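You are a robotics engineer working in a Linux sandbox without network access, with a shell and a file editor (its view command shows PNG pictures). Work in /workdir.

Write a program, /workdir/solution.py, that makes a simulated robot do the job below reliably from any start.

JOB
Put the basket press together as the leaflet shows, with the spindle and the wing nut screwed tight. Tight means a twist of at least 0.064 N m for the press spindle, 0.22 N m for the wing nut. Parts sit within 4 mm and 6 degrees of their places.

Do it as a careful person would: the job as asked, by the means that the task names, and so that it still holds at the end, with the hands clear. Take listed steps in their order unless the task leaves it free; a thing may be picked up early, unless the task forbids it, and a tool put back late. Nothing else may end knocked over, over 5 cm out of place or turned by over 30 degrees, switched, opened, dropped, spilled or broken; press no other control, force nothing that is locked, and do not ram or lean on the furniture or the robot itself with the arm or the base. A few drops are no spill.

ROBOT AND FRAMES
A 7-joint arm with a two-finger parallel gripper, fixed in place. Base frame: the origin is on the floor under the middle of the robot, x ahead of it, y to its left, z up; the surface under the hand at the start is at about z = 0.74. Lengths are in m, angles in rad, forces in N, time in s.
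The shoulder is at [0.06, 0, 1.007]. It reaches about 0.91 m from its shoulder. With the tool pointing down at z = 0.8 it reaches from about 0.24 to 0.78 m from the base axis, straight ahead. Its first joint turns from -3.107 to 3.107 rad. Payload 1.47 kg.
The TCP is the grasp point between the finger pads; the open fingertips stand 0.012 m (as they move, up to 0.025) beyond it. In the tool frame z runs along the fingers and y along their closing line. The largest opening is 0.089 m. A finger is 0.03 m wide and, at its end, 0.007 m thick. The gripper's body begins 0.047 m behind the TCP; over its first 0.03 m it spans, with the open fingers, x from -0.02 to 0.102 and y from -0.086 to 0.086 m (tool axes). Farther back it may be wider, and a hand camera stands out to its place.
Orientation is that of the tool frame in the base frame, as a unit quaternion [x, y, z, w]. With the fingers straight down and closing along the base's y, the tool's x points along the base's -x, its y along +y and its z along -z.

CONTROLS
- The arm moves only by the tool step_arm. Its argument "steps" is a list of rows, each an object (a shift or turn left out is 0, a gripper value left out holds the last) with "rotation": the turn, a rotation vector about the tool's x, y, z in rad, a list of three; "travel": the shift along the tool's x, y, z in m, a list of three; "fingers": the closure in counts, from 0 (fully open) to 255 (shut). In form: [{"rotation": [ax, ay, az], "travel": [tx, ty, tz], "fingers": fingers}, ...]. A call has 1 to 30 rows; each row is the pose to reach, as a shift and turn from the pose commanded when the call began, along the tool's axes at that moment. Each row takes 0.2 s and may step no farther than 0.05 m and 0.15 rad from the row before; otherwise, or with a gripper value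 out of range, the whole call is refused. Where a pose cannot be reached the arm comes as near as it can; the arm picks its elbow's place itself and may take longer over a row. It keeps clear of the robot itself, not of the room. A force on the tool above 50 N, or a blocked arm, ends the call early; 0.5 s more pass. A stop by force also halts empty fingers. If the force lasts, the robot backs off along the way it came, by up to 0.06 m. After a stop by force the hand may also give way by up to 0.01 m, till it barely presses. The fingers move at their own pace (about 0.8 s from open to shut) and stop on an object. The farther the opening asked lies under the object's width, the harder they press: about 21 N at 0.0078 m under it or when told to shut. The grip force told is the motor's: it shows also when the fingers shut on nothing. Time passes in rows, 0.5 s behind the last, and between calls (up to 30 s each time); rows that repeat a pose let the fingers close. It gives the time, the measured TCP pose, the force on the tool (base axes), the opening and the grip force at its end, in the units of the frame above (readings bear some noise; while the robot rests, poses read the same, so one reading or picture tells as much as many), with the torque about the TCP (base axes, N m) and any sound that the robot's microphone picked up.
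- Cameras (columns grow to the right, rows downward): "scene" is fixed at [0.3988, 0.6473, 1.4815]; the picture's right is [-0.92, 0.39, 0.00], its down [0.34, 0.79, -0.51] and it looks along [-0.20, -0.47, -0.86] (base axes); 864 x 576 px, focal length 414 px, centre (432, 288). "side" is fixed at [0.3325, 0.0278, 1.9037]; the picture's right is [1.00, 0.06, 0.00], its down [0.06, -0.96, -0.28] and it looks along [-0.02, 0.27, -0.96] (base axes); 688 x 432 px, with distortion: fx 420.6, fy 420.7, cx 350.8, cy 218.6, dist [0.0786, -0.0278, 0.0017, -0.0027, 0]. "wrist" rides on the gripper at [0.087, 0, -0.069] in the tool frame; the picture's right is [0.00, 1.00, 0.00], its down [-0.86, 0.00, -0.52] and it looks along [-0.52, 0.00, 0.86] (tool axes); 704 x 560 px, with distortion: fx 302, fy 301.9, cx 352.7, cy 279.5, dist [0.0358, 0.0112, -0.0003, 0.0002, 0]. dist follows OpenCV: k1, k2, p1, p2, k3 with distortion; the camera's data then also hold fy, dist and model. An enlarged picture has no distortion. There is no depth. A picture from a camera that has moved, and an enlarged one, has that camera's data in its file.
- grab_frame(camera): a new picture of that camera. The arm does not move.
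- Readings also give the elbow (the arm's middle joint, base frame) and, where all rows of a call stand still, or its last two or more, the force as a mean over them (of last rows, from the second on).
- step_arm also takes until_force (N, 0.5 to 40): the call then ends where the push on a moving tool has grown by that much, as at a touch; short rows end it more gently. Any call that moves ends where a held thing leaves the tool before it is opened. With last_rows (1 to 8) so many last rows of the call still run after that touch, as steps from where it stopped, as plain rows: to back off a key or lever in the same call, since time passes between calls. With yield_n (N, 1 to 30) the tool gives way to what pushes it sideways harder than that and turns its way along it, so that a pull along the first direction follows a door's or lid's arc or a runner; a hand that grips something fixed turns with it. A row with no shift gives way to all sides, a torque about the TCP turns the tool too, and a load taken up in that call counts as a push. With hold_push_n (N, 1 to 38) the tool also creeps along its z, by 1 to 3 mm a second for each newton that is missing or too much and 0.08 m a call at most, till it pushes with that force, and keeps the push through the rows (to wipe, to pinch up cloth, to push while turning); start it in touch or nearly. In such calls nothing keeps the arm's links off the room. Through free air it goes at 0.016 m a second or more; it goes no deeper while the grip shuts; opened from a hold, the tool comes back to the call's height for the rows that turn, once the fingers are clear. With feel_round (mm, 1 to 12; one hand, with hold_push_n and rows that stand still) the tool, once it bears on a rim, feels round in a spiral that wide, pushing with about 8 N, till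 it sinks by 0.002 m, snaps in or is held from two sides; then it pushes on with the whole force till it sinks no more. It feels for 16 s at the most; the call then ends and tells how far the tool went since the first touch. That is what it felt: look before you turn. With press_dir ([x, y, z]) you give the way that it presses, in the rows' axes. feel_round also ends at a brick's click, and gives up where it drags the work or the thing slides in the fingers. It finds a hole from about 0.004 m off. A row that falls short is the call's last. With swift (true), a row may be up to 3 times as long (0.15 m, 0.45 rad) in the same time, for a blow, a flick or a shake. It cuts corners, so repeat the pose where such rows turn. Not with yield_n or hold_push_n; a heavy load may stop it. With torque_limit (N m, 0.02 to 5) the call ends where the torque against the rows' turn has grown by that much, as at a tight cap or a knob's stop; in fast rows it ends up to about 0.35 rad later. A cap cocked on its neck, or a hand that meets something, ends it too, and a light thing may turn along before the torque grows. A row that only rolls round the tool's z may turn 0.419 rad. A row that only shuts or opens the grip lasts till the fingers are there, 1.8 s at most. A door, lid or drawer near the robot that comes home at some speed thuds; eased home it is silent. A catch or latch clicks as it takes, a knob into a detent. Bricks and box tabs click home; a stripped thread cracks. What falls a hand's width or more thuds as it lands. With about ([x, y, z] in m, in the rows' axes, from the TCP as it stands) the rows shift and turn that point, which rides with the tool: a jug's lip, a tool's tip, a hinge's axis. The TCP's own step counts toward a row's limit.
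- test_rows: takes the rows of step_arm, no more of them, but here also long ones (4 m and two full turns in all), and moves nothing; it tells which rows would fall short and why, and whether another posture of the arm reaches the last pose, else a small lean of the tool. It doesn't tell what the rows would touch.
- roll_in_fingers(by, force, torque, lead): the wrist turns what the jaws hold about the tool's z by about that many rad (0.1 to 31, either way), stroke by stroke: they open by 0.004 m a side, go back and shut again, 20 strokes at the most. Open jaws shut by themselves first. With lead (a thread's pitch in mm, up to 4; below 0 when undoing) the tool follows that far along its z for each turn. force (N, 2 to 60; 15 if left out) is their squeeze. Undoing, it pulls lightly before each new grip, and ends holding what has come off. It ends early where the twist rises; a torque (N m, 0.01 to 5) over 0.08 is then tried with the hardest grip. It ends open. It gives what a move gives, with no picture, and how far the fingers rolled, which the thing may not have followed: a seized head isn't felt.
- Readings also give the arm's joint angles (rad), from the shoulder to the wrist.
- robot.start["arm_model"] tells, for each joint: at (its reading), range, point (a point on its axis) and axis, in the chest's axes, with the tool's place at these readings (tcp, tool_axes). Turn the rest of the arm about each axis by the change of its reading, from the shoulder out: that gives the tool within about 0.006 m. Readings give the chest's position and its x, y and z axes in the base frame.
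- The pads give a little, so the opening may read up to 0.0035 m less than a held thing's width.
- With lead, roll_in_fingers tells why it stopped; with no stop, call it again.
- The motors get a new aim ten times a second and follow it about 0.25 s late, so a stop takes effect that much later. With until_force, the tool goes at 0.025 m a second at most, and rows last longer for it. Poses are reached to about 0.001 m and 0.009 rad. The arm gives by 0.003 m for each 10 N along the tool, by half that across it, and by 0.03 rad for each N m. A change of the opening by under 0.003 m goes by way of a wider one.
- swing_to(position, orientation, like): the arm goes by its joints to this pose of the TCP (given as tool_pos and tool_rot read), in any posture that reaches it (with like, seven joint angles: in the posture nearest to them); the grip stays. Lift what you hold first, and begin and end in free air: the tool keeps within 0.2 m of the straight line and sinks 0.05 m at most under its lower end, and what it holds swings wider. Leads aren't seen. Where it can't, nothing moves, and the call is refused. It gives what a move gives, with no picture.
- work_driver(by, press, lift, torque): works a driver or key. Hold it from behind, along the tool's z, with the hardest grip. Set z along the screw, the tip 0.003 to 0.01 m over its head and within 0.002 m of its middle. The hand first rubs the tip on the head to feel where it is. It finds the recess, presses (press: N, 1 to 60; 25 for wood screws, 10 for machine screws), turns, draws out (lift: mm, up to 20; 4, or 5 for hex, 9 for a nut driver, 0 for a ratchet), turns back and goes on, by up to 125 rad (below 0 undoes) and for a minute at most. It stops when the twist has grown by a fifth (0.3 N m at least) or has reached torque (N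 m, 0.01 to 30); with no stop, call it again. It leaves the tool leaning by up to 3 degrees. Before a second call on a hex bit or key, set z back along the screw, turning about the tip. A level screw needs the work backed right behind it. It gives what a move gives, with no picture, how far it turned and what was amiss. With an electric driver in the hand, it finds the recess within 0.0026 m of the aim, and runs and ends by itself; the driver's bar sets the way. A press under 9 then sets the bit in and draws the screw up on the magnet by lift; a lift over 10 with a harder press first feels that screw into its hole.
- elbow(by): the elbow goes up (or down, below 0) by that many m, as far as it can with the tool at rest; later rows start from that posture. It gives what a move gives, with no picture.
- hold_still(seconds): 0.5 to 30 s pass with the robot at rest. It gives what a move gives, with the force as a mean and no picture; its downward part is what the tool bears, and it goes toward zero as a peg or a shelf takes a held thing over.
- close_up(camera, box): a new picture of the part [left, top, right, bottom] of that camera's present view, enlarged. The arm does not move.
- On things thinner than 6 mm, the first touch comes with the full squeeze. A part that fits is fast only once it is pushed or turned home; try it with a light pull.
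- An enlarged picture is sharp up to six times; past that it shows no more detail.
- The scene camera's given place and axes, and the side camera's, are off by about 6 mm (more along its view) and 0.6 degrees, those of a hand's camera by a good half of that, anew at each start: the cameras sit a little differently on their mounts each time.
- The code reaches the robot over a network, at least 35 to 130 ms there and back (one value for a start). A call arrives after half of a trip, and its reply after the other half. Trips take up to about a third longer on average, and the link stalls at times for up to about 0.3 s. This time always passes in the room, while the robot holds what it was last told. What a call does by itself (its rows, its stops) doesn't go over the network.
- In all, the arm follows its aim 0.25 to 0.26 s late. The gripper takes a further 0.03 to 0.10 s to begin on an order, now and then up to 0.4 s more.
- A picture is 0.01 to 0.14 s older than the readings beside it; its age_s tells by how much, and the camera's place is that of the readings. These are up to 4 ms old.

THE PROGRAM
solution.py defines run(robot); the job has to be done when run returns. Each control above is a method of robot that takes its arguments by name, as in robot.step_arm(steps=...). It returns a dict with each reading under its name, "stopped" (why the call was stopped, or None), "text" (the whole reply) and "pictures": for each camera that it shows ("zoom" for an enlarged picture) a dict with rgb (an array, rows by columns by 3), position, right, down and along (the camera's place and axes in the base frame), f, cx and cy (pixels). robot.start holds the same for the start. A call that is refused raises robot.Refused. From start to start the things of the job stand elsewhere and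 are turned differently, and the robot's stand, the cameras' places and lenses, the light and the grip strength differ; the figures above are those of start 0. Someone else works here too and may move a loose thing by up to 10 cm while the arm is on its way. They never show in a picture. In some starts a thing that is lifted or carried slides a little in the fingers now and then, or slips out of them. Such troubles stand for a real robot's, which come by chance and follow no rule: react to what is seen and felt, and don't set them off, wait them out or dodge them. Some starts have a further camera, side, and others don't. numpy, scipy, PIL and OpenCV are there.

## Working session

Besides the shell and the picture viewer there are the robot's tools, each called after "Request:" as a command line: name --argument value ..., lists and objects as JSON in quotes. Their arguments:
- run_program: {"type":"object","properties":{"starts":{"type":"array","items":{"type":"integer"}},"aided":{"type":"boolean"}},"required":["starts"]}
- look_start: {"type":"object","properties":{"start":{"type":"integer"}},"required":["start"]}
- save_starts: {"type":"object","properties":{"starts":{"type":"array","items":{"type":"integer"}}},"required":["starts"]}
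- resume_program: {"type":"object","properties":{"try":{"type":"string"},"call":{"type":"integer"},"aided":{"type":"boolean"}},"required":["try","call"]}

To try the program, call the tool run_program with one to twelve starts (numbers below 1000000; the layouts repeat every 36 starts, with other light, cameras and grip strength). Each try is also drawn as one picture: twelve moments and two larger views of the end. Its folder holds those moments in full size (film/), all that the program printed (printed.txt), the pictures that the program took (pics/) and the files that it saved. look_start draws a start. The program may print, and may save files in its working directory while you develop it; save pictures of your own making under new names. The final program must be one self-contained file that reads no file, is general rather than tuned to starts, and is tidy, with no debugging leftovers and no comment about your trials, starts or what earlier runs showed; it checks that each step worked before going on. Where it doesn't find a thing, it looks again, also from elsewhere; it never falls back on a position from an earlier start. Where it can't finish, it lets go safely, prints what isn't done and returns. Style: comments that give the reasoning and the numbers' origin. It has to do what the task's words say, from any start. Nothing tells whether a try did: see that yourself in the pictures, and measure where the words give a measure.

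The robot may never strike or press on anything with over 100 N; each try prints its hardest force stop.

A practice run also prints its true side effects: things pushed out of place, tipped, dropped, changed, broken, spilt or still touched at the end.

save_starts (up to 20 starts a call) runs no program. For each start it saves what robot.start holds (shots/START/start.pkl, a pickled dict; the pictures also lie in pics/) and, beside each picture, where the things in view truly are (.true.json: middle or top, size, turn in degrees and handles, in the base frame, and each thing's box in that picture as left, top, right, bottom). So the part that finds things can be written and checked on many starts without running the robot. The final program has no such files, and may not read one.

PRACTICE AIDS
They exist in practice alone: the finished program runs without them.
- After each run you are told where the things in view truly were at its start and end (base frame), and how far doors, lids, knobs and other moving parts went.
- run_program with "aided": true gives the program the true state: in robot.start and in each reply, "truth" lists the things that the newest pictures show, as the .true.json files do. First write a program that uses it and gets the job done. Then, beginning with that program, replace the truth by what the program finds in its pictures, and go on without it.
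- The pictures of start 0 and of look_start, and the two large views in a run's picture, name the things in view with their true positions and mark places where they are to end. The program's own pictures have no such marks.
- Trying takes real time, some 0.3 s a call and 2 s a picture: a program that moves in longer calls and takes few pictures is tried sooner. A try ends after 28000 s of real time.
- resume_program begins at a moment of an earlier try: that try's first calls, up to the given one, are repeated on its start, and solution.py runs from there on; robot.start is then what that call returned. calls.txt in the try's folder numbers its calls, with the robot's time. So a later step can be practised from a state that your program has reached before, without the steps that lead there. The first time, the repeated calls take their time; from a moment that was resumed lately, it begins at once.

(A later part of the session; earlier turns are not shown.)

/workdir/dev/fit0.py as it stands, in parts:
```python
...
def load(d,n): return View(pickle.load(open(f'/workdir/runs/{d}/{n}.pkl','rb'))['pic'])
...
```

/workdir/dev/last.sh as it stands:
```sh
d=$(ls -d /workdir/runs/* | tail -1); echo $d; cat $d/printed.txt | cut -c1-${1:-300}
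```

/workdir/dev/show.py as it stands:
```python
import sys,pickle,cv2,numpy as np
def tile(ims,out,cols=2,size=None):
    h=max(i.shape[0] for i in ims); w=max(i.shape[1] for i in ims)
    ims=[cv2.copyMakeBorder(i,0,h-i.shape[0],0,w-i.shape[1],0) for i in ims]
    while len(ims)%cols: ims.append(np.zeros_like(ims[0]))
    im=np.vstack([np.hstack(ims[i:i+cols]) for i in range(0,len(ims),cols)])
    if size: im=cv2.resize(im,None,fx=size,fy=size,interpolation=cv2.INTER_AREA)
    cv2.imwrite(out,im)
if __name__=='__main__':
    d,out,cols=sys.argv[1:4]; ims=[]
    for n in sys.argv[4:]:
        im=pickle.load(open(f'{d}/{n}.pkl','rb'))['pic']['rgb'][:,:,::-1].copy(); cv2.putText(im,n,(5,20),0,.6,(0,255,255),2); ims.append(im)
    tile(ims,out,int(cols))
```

Request:
resume_program --try "008_start23" --call 80

```text
start 23: the program ran to its end; ended at 372 s after 90 calls; force stops 0; side effects: bp block2 is still touched; picture: runs/009_start23/film.png
truly, at the start (base frame, m): press pan middle [0.491, 0.046, 0.773], turned -73.0 degrees; oak stave middle [0.461, 0.454, 0.801], turned -94.0 degrees; oak stave middle [0.458, 0.409, 0.801], turned -94.0 degrees; oak stave middle [0.455, 0.363, 0.801], turned -94.0 degrees; oak stave middle [0.452, 0.317, 0.801], turned -94.0 degrees; oak stave middle [0.449, 0.271, 0.801], turned -94.0 degrees; oak stave middle [0.446, 0.225, 0.801], turned -94.0 degrees; oak stave middle [0.525, 0.45, 0.801], turned -94.0 degrees; oak stave middle [0.522, 0.404, 0.801], turned -94.0 degrees; oak stave middle [0.519, 0.359, 0.801], turned -94.0 degrees; oak stave middle [0.516, 0.313, 0.801], turned -94.0 degrees; oak stave middle [0.513, 0.267, 0.801], turned -94.0 degrees; oak stave middle [0.51, 0.221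, 0.801], turned -94.0 degrees; press hoop middle [0.763, 0.297, 0.747], turned 76.0 degrees; drain disc middle [0.656, -0.352, 0.752], turned 163.0 degrees; press follower middle [0.667, -0.198, 0.777], turned -100.0 degrees
truly, at the end (base frame, m): press pan middle [0.491, 0.046, 0.773], turned -73.0 degrees; oak stave middle [0.461, 0.454, 0.801], turned -94.0 degrees; oak stave middle [0.458, 0.409, 0.801], turned -94.0 degrees; oak stave middle [0.455, 0.363, 0.801], turned -94.0 degrees; oak stave middle [0.452, 0.317, 0.801], turned -94.0 degrees; oak stave middle [0.449, 0.271, 0.801], turned -94.0 degrees; oak stave middle [0.446, 0.225, 0.801], turned -94.0 degrees; oak stave middle [0.525, 0.45, 0.801], turned -94.0 degrees; oak stave middle [0.522, 0.404, 0.801], turned -94.0 degrees; oak stave middle [0.519, 0.359, 0.801], turned -94.0 degrees; oak stave middle [0.516, 0.313, 0.801], turned -94.0 degrees; oak stave middle [0.513, 0.267, 0.801], turned -94.0 degrees; oak stave middle [0.51, 0.221, 0.801], turned -94.0 degrees; press hoop middle [0.763, 0.297, 0.747], turned 76.0 degrees; drain disc middle [0.499, 0.047, 0.797], turned -169.0 degrees; press follower middle [0.499, 0.047, 0.846], turned -101.0 degrees
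1] | wrist_force: [0.3, -1.4, -0.1] | mean force: [-0.09, 0.12, -0.46] | moment: [-0.01, 0.0, 0.02] | gripper_width: 0.052 | grip_force: 21.3
10 turn t: 330.7 | tool_pos: [0.5002, 0.0471, 0.9777] | wrist_force: [-0.9, 0.3, 0.0] | moment: [0.04, -0.02, 0.01] | gripper_width: 0.052 | grip_force: 21.3 1.676
11 grip t: 337.1 | tool_pos: [0.4998, 0.0474, 0.9766] | wrist_force: [-0.6, -0.5, -0.3] | mean force: [-0.09, 0.17, -0.17] | moment: [0.01, 0.02, -0.03] | gripper_width: 0.052 | grip_force: 21.3
11 turn t: 342.2 | tool_pos: [0.4998, 0.0476, 0.9765] | wrist_force: [-0.3, -0.1, 0.3] | moment: [0.0, -0.04, -0.02] | gripper_width: 0.052 | grip_force: 21.5 1.672
12 grip t: 348.2 | tool_pos: [0.4992, 0.0478, 0.9752] | wrist_force: [-0.5, 0.1, -0.7] | mean force: [0.11, -0.08, -0.33] | moment: [-0.01, 0.03, -0.01] | gripper_width: 0.052 | grip_force: 21.3
12 turn t: 353.4 | tool_pos: [0.5002, 0.047, 0.9735] | wrist_force: [-0.7, 0.6, -0.3] | moment: [0.02, -0.02, 0.01] | gripper_width: 0.052 | grip_force: 21.5 1.674
t: 353.4
tool_pos: [0.5002, 0.047, 0.9735]
tool_rot: [0.708, -0.706, -0.001, 0.002]
wrist_force: [-0.7, 0.6, -0.3]
moment: [0.02, -0.02, 0.01]
gripper_width: 0.052
grip_force: 21.5
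joint angles: [0.061, -0.089, 0.045, 2.119, 0.003, 1.115, 1.674]
elbow: [0.0856, 0.0041, 1.3043]
joints allow a turn about the tool's z of: [1.396, -4.712]
chest position: [0.0, -0.0, 1.0068]
chest axes: [[1.0, 0.0, 0.0], [0.0, 1.0, 0.0], [0.0, 0.0, 1.0]]
0.2 t: 358.1 | tool_pos: [0.4998, 0.0474, 0.9733] | wrist_force: [0.0, -0.1, -0.4] | moment: [-0.01, 0.03, -0.01] | gripper_width: 0.052 | grip_force: 21.2 2.272
t: 359.6 | tool_pos: [0.4998, 0.0473, 0.9732] | wrist_force: [-0.5, 0.0, -0.4] | mean force: [-0.31, 0.01, -0.45] | moment: [0.01, 0.02, 0.02] | gripper_width: 0.052 | grip_force: 21.6
0.3 t: 364.2 | tool_pos: [0.4999, 0.0475, 0.9734] | wrist_force: [-2.9, -0.8, 0.7] | moment: [-0.01, 0.01, 0.01] | gripper_width: 0.052 | grip_force: 21.8 2.869
t: 365.8 | tool_pos: [0.5001, 0.0478, 0.9733] | wrist_force: [-3.4, -1.4, 0.5] | mean force: [-2.98, -0.73, 0.18] | moment: [0.01, 0.06, 0.01] | gripper_width: 0.052 | grip_force: 21.6
0.35 t: 370.3 | tool_pos: [0.5, 0.048, 0.9735] | wrist_force: [-2.4, -0.3, -0.3] | moment: [-0.01, 0.01, -0.03] | gripper_width: 0.052 | grip_force: 21.7 3.061
t: 371.9 | tool_pos: [0.4999, 0.048, 0.9736] | wrist_force: [-1.3, 0.3, -0.5] | mean force: [-2.41, -0.02, -0.87] | moment: [0.0, 0.01, -0.01] | gripper_width: 0.052 | grip_force: 21.9
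```

Request:
resume_program --try "008_start23" --call 144

```text
start 23: the program ran to its end; ended at 436 s after 84 calls; force stops 0; side effects: bp nut is still touched; picture: runs/010_start23/film.png
truly, at the start (base frame, m): press pan middle [0.491, 0.046, 0.773], turned -73.0 degrees; oak stave middle [0.461, 0.454, 0.801], turned -94.0 degrees; oak stave middle [0.458, 0.409, 0.801], turned -94.0 degrees; oak stave middle [0.455, 0.363, 0.801], turned -94.0 degrees; oak stave middle [0.452, 0.317, 0.801], turned -94.0 degrees; oak stave middle [0.449, 0.271, 0.801], turned -94.0 degrees; oak stave middle [0.446, 0.225, 0.801], turned -94.0 degrees; oak stave middle [0.525, 0.45, 0.801], turned -94.0 degrees; oak stave middle [0.522, 0.404, 0.801], turned -94.0 degrees; oak stave middle [0.519, 0.359, 0.801], turned -94.0 degrees; oak stave middle [0.516, 0.313, 0.801], turned -94.0 degrees; oak stave middle [0.513, 0.267, 0.801], turned -94.0 degrees; oak stave middle [0.51, 0.221, 0.801], turned -94.0 degrees; press hoop middle [0.763, 0.297, 0.747], turned 76.0 degrees; drain disc middle [0.656, -0.352, 0.752], turned 163.0 degrees; press follower middle [0.667, -0.198, 0.777], turned -100.0 degrees
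truly, at the end (base frame, m): press pan middle [0.491, 0.046, 0.773], turned -73.0 degrees; oak stave middle [0.461, 0.454, 0.801], turned -94.0 degrees; oak stave middle [0.458, 0.409, 0.801], turned -94.0 degrees; oak stave middle [0.455, 0.363, 0.801], turned -94.0 degrees; oak stave middle [0.452, 0.317, 0.801], turned -94.0 degrees; oak stave middle [0.449, 0.271, 0.801], turned -94.0 degrees; oak stave middle [0.446, 0.225, 0.801], turned -94.0 degrees; oak stave middle [0.525, 0.45, 0.801], turned -94.0 degrees; oak stave middle [0.522, 0.404, 0.801], turned -94.0 degrees; oak stave middle [0.519, 0.359, 0.801], turned -94.0 degrees; oak stave middle [0.516, 0.313, 0.801], turned -94.0 degrees; oak stave middle [0.513, 0.267, 0.801], turned -94.0 degrees; oak stave middle [0.51, 0.221, 0.801], turned -94.0 degrees; press hoop middle [0.763, 0.297, 0.747], turned 76.0 degrees; drain disc middle [0.499, 0.047, 0.797], turned -169.0 degrees; press follower middle [0.499, 0.047, 0.846], turned -101.0 degrees
force: 22.5
10 turn t: 410.4 | tool_pos: [0.4988, 0.0485, 0.9664] | wrist_force: [0.7, 0.5, -0.2] | moment: [0.0, 0.03, 0.0] | gripper_width: 0.0299 | grip_force: 22.4 1.609
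11 grip t: 416.7 | tool_pos: [0.4989, 0.047, 0.9659] | wrist_force: [0.0, 0.3, -0.1] | mean force: [0.2, -0.08, 0.3] | moment: [-0.01, 0.0, -0.01] | gripper_width: 0.0298 | grip_force: 22.7
11 turn t: 420.7 | tool_pos: [0.4981, 0.0483, 0.9652] | wrist_force: [0.2, 0.2, 0.0] | moment: [0.04, 0.0, -0.13] | gripper_width: 0.0298 | grip_force: 23.0 | stopped in row 16: the torque grew by the amount asked; the commanded pose is now the measured one 0.571
t: 420.7
tool_pos: [0.4981, 0.0483, 0.9652]
tool_rot: [0.975, -0.223, 0.001, 0.001]
wrist_force: [0.2, 0.2, 0.0]
moment: [0.04, 0.0, -0.13]
gripper_width: 0.0298
grip_force: 23.0
joint angles: [0.206, -0.091, -0.093, 2.149, -0.014, 1.084, 0.571]
elbow: [0.0839, -0.0001, 1.305]
joints allow a turn about the tool's z of: [2.443, -3.665]
chest position: [0.0, -0.0, 1.0068]
chest axes: [[1.0, 0.0, 0.0], [0.0, 1.0, 0.0], [0.0, 0.0, 1.0]]
stopped in row 16: the torque grew by the amount asked; the commanded pose is now the measured one
0.2 t: 425.2 | tool_pos: [0.4981, 0.0487, 0.9652] | wrist_force: [-0.4, 0.6, 0.8] | moment: [-0.01, -0.01, -0.13] | gripper_width: 0.0288 | grip_force: 23.2 | stopped in row 12: the torque grew by the amount asked; the commanded pose is now the measured one 0.883
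t: 426.8 | tool_pos: [0.498, 0.0487, 0.9652] | wrist_force: [-0.4, 0.6, -0.4] | mean force: [0.04, 0.17, 0.17] | moment: [0.0, -0.03, -0.11] | gripper_width: 0.0288 | grip_force: 23.3
0.3 t: 430.5 | tool_pos: [0.4982, 0.049, 0.9649] | wrist_force: [-0.4, -0.3, 0.4] | moment: [0.01, 0.02, -0.03] | gripper_width: 0.0293 | grip_force: 23.1 | stopped in row 9: the torque grew by the amount asked; the commanded pose is now the measured one 1.115
t: 432.1 | tool_pos: [0.4982, 0.049, 0.9649] | wrist_force: [0.0, 0.3, 0.4] | mean force: [0.18, -0.08, 0.03] | moment: [-0.01, 0.0, -0.06] | gripper_width: 0.0293 | grip_force: 22.7
0.35 t: 434.4 | tool_pos: [0.4984, 0.049, 0.9649] | wrist_force: [0.3, -0.5, 0.0] | moment: [0.02, 0.0, -0.14] | gripper_width: 0.029 | grip_force: 22.1 | stopped in row 5: the torque grew by the amount asked; the commanded pose is now the measured one 1.216
t: 436.0 | tool_pos: [0.4984, 0.049, 0.9649] | wrist_force: [1.0, -0.4, -0.2] | mean force: [0.43, -0.19, -0.14] | moment: [0.04, 0.03, -0.11] | gripper_width: 0.029 | grip_force: 22.9
```

```bash
cd /workdir; bash dev/last.sh 330 | sed 's/wrist_force/F/; s/gripper_width/w/; s/tool_pos/p/'; d=$(ls -d /workdir/runs/* | tail -1); python3 dev/show.py $d dev/a.jpg 3 n0 up0 up5 n1 n2
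```

```text
/workdir/runs/010_start23
0 t: 282.5 | p: [0.4987, 0.0485, 0.9847] | F: [1.9, 1.5, 2.9] | moment: [-0.04, 0.13, 0.02] | w: 0.0299 | grip_force: 22.9 1.59
0 grip t: 289.3 | p: [0.4986, 0.0469, 0.9834] | F: [4.5, 0.5, 0.4] | mean force: [2.48, 0.08, -0.11] | moment: [-0.02, -0.04, 0.04] | w: 0.03 | grip_force: 22.9
0 turn t: 294.5 | p: [0.499, 0.0486, 0.9825] | F: [2.0, 2.3, 1.9] | moment: [0.02, 0.07, 0.03] | w: 0.03 | grip_force: 22.7 1.592
1 grip t: 300.8 | p: [0.4987, 0.0468, 0.9811] | F: [2.4, 1.3, 0.5] | mean force: [1.09, 0.4, -0.19] | moment: [-0.02, -0.03, 0.01] | w: 0.0299 | grip_force: 22.7
1 turn t: 305.9 | p: [0.4987, 0.0489, 0.9801] | F: [3.5, 1.1, 0.0] | moment: [0.03, 0.04, 0.03] | w: 0.0299 | grip_force: 22.8 1.595
2 grip t: 312.2 | p: [0.4986, 0.0487, 0.9799] | F: [3.2, -0.4, 0.2] | mean force: [1.84, 0.15, -0.01] | moment: [0.01, -0.09, -0.01] | w: 0.0295 | grip_force: 23.0
2 turn t: 317.4 | p: [0.4989, 0.0474, 0.9789] | F: [1.2, -1.0, 1.0] | moment: [-0.06, 0.07, 0.02] | w: 0.0295 | grip_force: 23.1 1.595
3 grip t: 323.8 | p: [0.4987, 0.0482, 0.978] | F: [2.5, 1.1, 0.5] | mean force: [1.01, 0.15, 0.04] | moment: [-0.01, -0.01, -0.01] | w: 0.0302 | grip_force: 22.3
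3 turn t: 329.0 | p: [0.4989, 0.0473, 0.977] | F: [2.4, -2.0, 1.6] | moment: [-0.05, 0.02, 0.0] | w: 0.0302 | grip_force: 23.7 1.595
4 grip t: 335.5 | p: [0.4985, 0.0478, 0.9766] | F: [3.7, -0.7, 0.2] | mean force: [1.89, 0.39, -0.06] | moment: [0.01, -0.04, -0.04] | w: 0.03 | grip_force: 22.2
4 turn t: 340.6 | p: [0.4988, 0.0478, 0.9757] | F: [2.6, -0.2, 2.1] | moment: [-0.06, 0.08, 0.03] | w: 0.03 | grip_force: 23.0 1.597
5 grip t: 347.0 | p: [0.4988, 0.048, 0.9749] | F: [0.1, -0.2, 0.3] | mean force: [0.53, -0.28, 0.02] | moment: [0.01, -0.02, 0.02] | w: 0.0301 | grip_force: 22.9
5 turn t: 352.1 | p: [0.4988, 0.048, 0.9737] | F: [1.0, -1.8, 1.9] | moment: [-0.04, 0.02, 0.0] | w: 0.0301 | grip_force: 22.9 1.6
6 grip t: 358.6 | p: [0.4987, 0.0477, 0.973] | F: [1.2, -0.8, 0.6] | mean force: [0.53, 0.29, -0.08] | moment: [0.01, -0.03, 0.0] | w: 0.0299 | grip_force: 22.4
6 turn t: 363.8 | p: [0.4986, 0.048, 0.9719] | F: [3.0, 1.7, 0.3] | moment: [-0.04, 0.01, 0.0] | w: 0.0299 | grip_force: 23.1 1.592
7 grip t: 370.3 | p: [0.4989, 0.0469, 0.9719] | F: [0.2, 0.3, -0.2] | mean force: [0.06, 0.17, -0.04] | moment: [0.02, 0.01, 0.01] | w: 0.0302 | grip_force: 23.7
7 turn t: 375.4 | p: [0.4987, 0.0488, 0.9707] | F: [3.6, 2.8, 0.0] | moment: [0.02, 0.12, -0.03] | w: 0.0302 | grip_force: 23.6 1.606
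8 grip t: 381.9 | p: [0.4987, 0.0483, 0.9701] | F: [2.7, 0.5, 0.2] | mean force: [1.63, 0.43, 0.21] | moment: [0.0, -0.04, 0.0] | w: 0.0301 | grip_force: 23.1
8 turn t: 387.2 | p: [0.4989, 0.0476, 0.9689] | F: [0.2, -0.4, 0.3] | moment: [-0.03, 0.02, 0.03] | w: 0.0301 | grip_force: 22.8 1.606
9 grip t: 393.6 | p: [0.4987, 0.0471, 0.9692] | F: [3.4, -0.3, 0.1] | mean force: [2.49, 0.22, 0.13] | moment: [-0.02, -0.06, 0.02] | w: 0.0303 | grip_force: 22.8
9 turn t: 398.8 | p: [0.4987, 0.0487, 0.9683] | F: [0.7, 2.1, 1.6] | moment: [0.02, 0.07, 0.01] | w: 0.0303 | grip_force: 22.7 1.613
10 grip t: 405.2 | p: [0.4989, 0.0475, 0.9675] | F: [-0.2, 0.2, -0.4] | mean force: [0.04, 0.12, -0.21] | moment: [0.01, -0.02, -0.03] | w: 0.0299 | grip_force: 22.5
10 turn t: 410.4 | p: [0.4988, 0.0485, 0.9664] | F: [0.7, 0.5, -0.2] | moment: [0.0, 0.03, 0.0] | w: 0.0299 | grip_force: 22.4 1.609
11 grip t: 416.7 | p: [0.4989, 0.047, 0.9659] | F: [0.0, 0.3, -0.1] | mean force: [0.2, -0.08, 0.3] | moment: [-0.01, 0.0, -0.01] | w: 0.0298 | grip_force: 22.7
11 turn t: 420.7 | p: [0.4981, 0.0483, 0.9652] | F: [0.2, 0.2, 0.0] | moment: [0.04, 0.0, -0.13] | w: 0.0298 | grip_force: 23.0 | stopped in row 16: the torque grew by the amount asked; the commanded pose is now the measured one 0.571
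t: 420.7
p: [0.4981, 0.0483, 0.9652]
tool_rot: [0.975, -0.223, 0.001, 0.001]
F: [0.2, 0.2, 0.0]
moment: [0.04, 0.0, -0.13]
w: 0.0298
grip_force: 23.0
joint angles: [0.206, -0.091, -0.093, 2.149, -0.014, 1.084, 0.571]
elbow: [0.0839, -0.0001, 1.305]
joints allow a turn about the tool's z of: [2.443, -3.665]
chest position: [0.0, -0.0, 1.0068]
chest axes: [[1.0, 0.0, 0.0], [0.0, 1.0, 0.0], [0.0, 0.0, 1.0]]
stopped in row 16: the torque grew by the amount asked; the commanded pose is now the measured one
0.2 t: 425.2 | p: [0.4981, 0.0487, 0.9652] | F: [-0.4, 0.6, 0.8] | moment: [-0.01, -0.01, -0.13] | w: 0.0288 | grip_force: 23.2 | stopped in row 12: the torque grew by the amount asked; the commanded pose is now the measured one 0.883
t: 426.8 | p: [0.498, 0.0487, 0.9652] | F: [-0.4, 0.6, -0.4] | mean force: [0.04, 0.17, 0.17] | moment: [0.0, -0.03, -0.11] | w: 0.0288 | grip_force: 23.3
0.3 t: 430.5 | p: [0.4982, 0.049, 0.9649] | F: [-0.4, -0.3, 0.4] | moment: [0.01, 0.02, -0.03] | w: 0.0293 | grip_force: 23.1 | stopped in row 9: the torque grew by the amount asked; the commanded pose is now the measured one 1.115
t: 432.1 | p: [0.4982, 0.049, 0.9649] | F: [0.0, 0.3, 0.4] | mean force: [0.18, -0.08, 0.03] | moment: [-0.01, 0.0, -0.06] | w: 0.0293 | grip_force: 22.7
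0.35 t: 434.4 | p: [0.4984, 0.049, 0.9649] | F: [0.3, -0.5, 0.0] | moment: [0.02, 0.0, -0.14] | w: 0.029 | grip_force: 22.1 | stopped in row 5: the torque grew by the amount asked; the commanded pose is now the measured one 1.216
t: 436.0 | p: [0.4984, 0.049, 0.9649] | F: [1.0, -0.4, -0.2] | mean force: [0.43, -0.19, -0.14] | moment: [0.04, 0.03, -0.11] | w: 0.029 | grip_force: 22.9
```

View /workdir/dev/a.jpg

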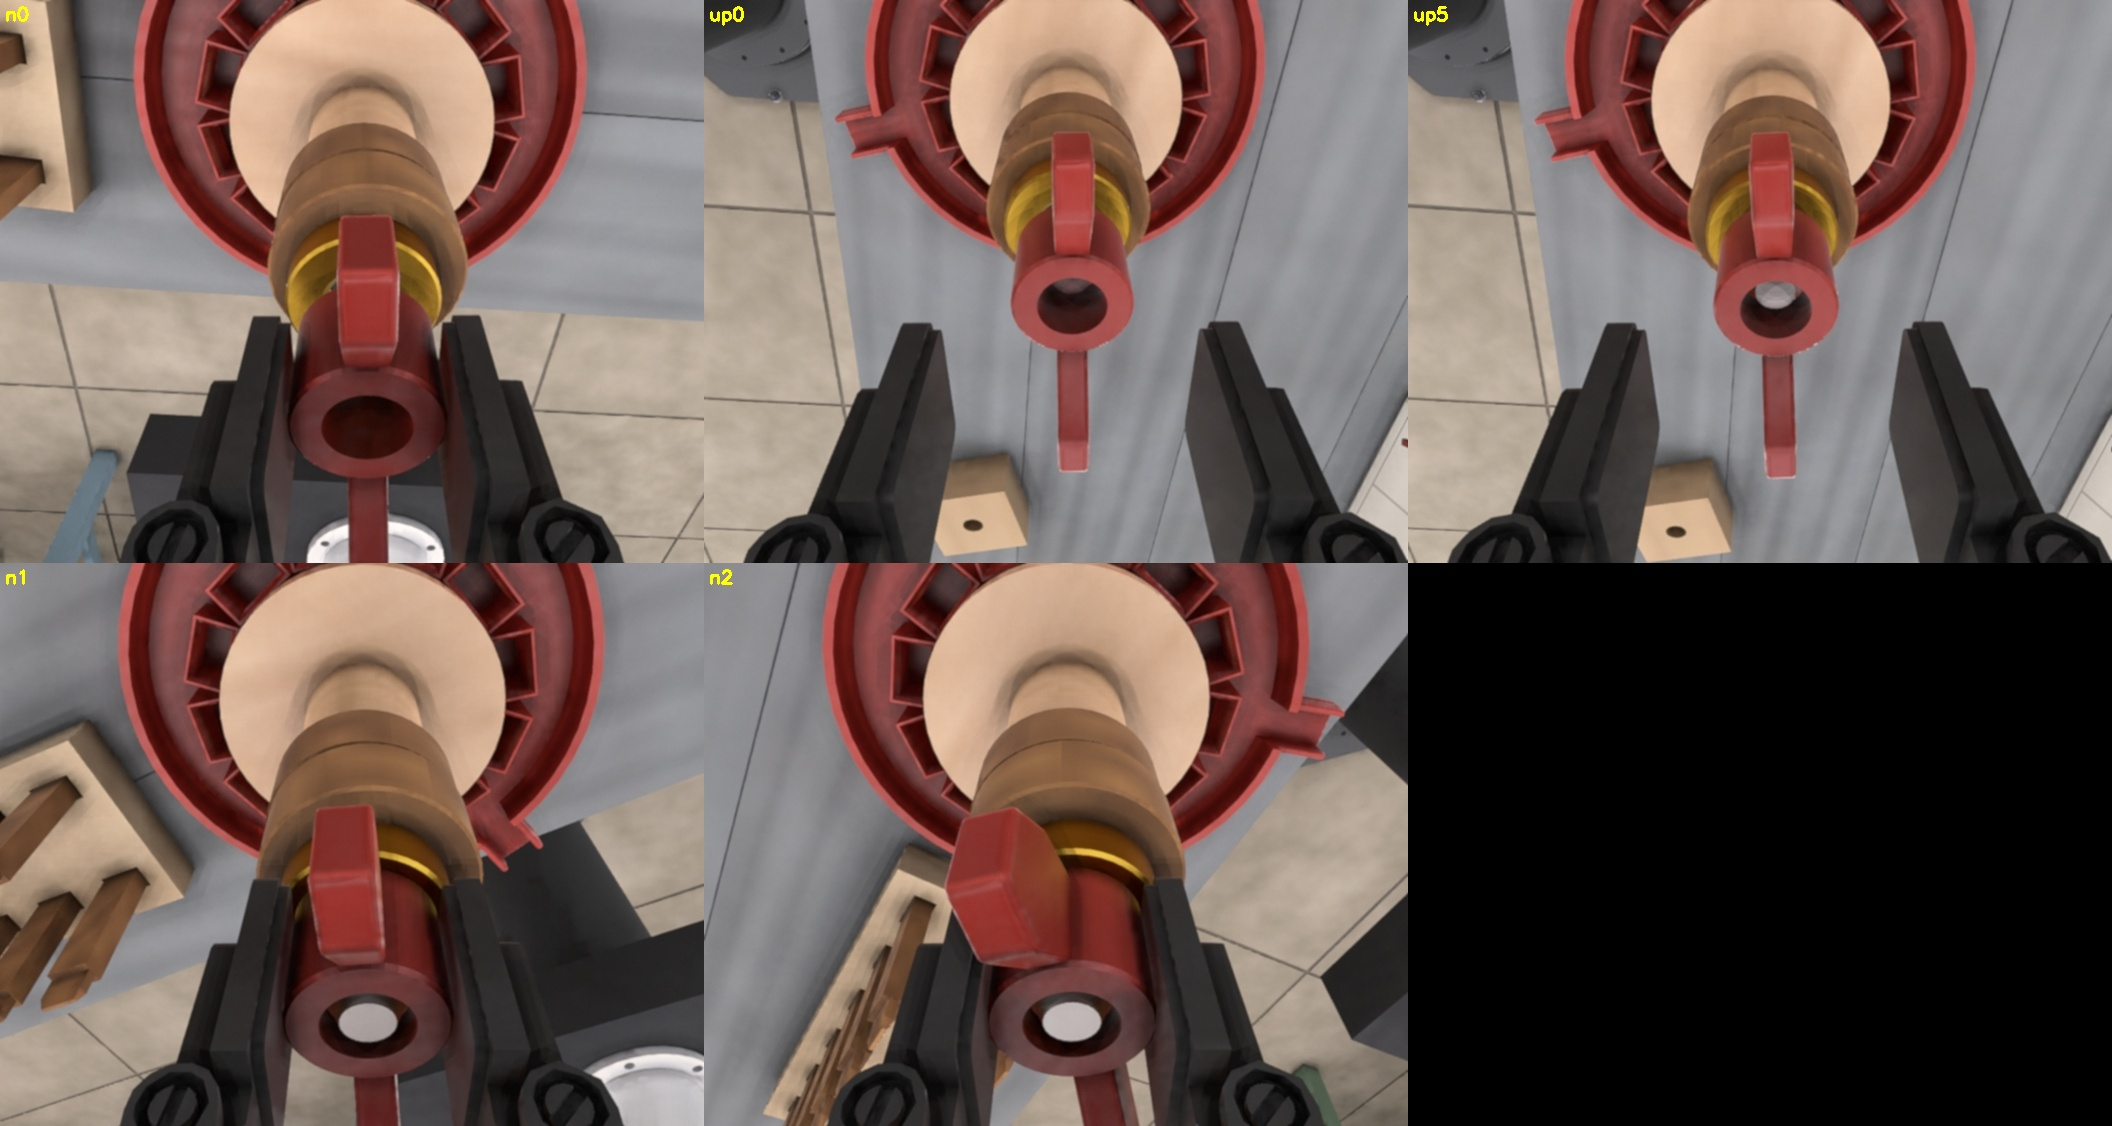

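```bash
cd /workdir; ls shots/0 shots/0/pics; python3 - <<'EOF'
import pickle,json,numpy as np,glob
for s in range(36):
    st=pickle.load(open(f'shots/{s}/start.pkl','rb'))
    T={}
    for f in glob.glob(f'shots/{s}/pics/*.true.json')+glob.glob(f'shots/{s}/*.true.json'):
        j=json.load(open(f)); 
        for t in (j if isinstance(j,list) else j['things']):
            T.setdefault(t['name'],set()).add(tuple(t['middle'][:2]))
    o=''
    for n,v in sorted(T.items()):
        v=np.array(list(v)); d=v-[.06,0]; r=np.hypot(*d.T); h=np.degrees(np.arctan2(d[:,1],d[:,0]))
        o+=f" {n.split()[-1][:4]} {r.min():.2f}"+(f"-{r.max():.2f}" if len(v)>1 else '')+f"@{h.mean():.0f}"
    print(s,np.round(st['tool_pos'],2),o)
print(j)
EOF
```

```text
shots/0:
pics
start.pkl

shots/0/pics:
000_scene.json
000_scene.png
000_scene.true.json
000_side.json
000_side.png
000_side.true.json
000_wrist.json
000_wrist.png
000_wrist.true.jsonTraceback (most recent call last):
  File "<stdin>", line 8, in <module>
KeyError: 'middle'
```

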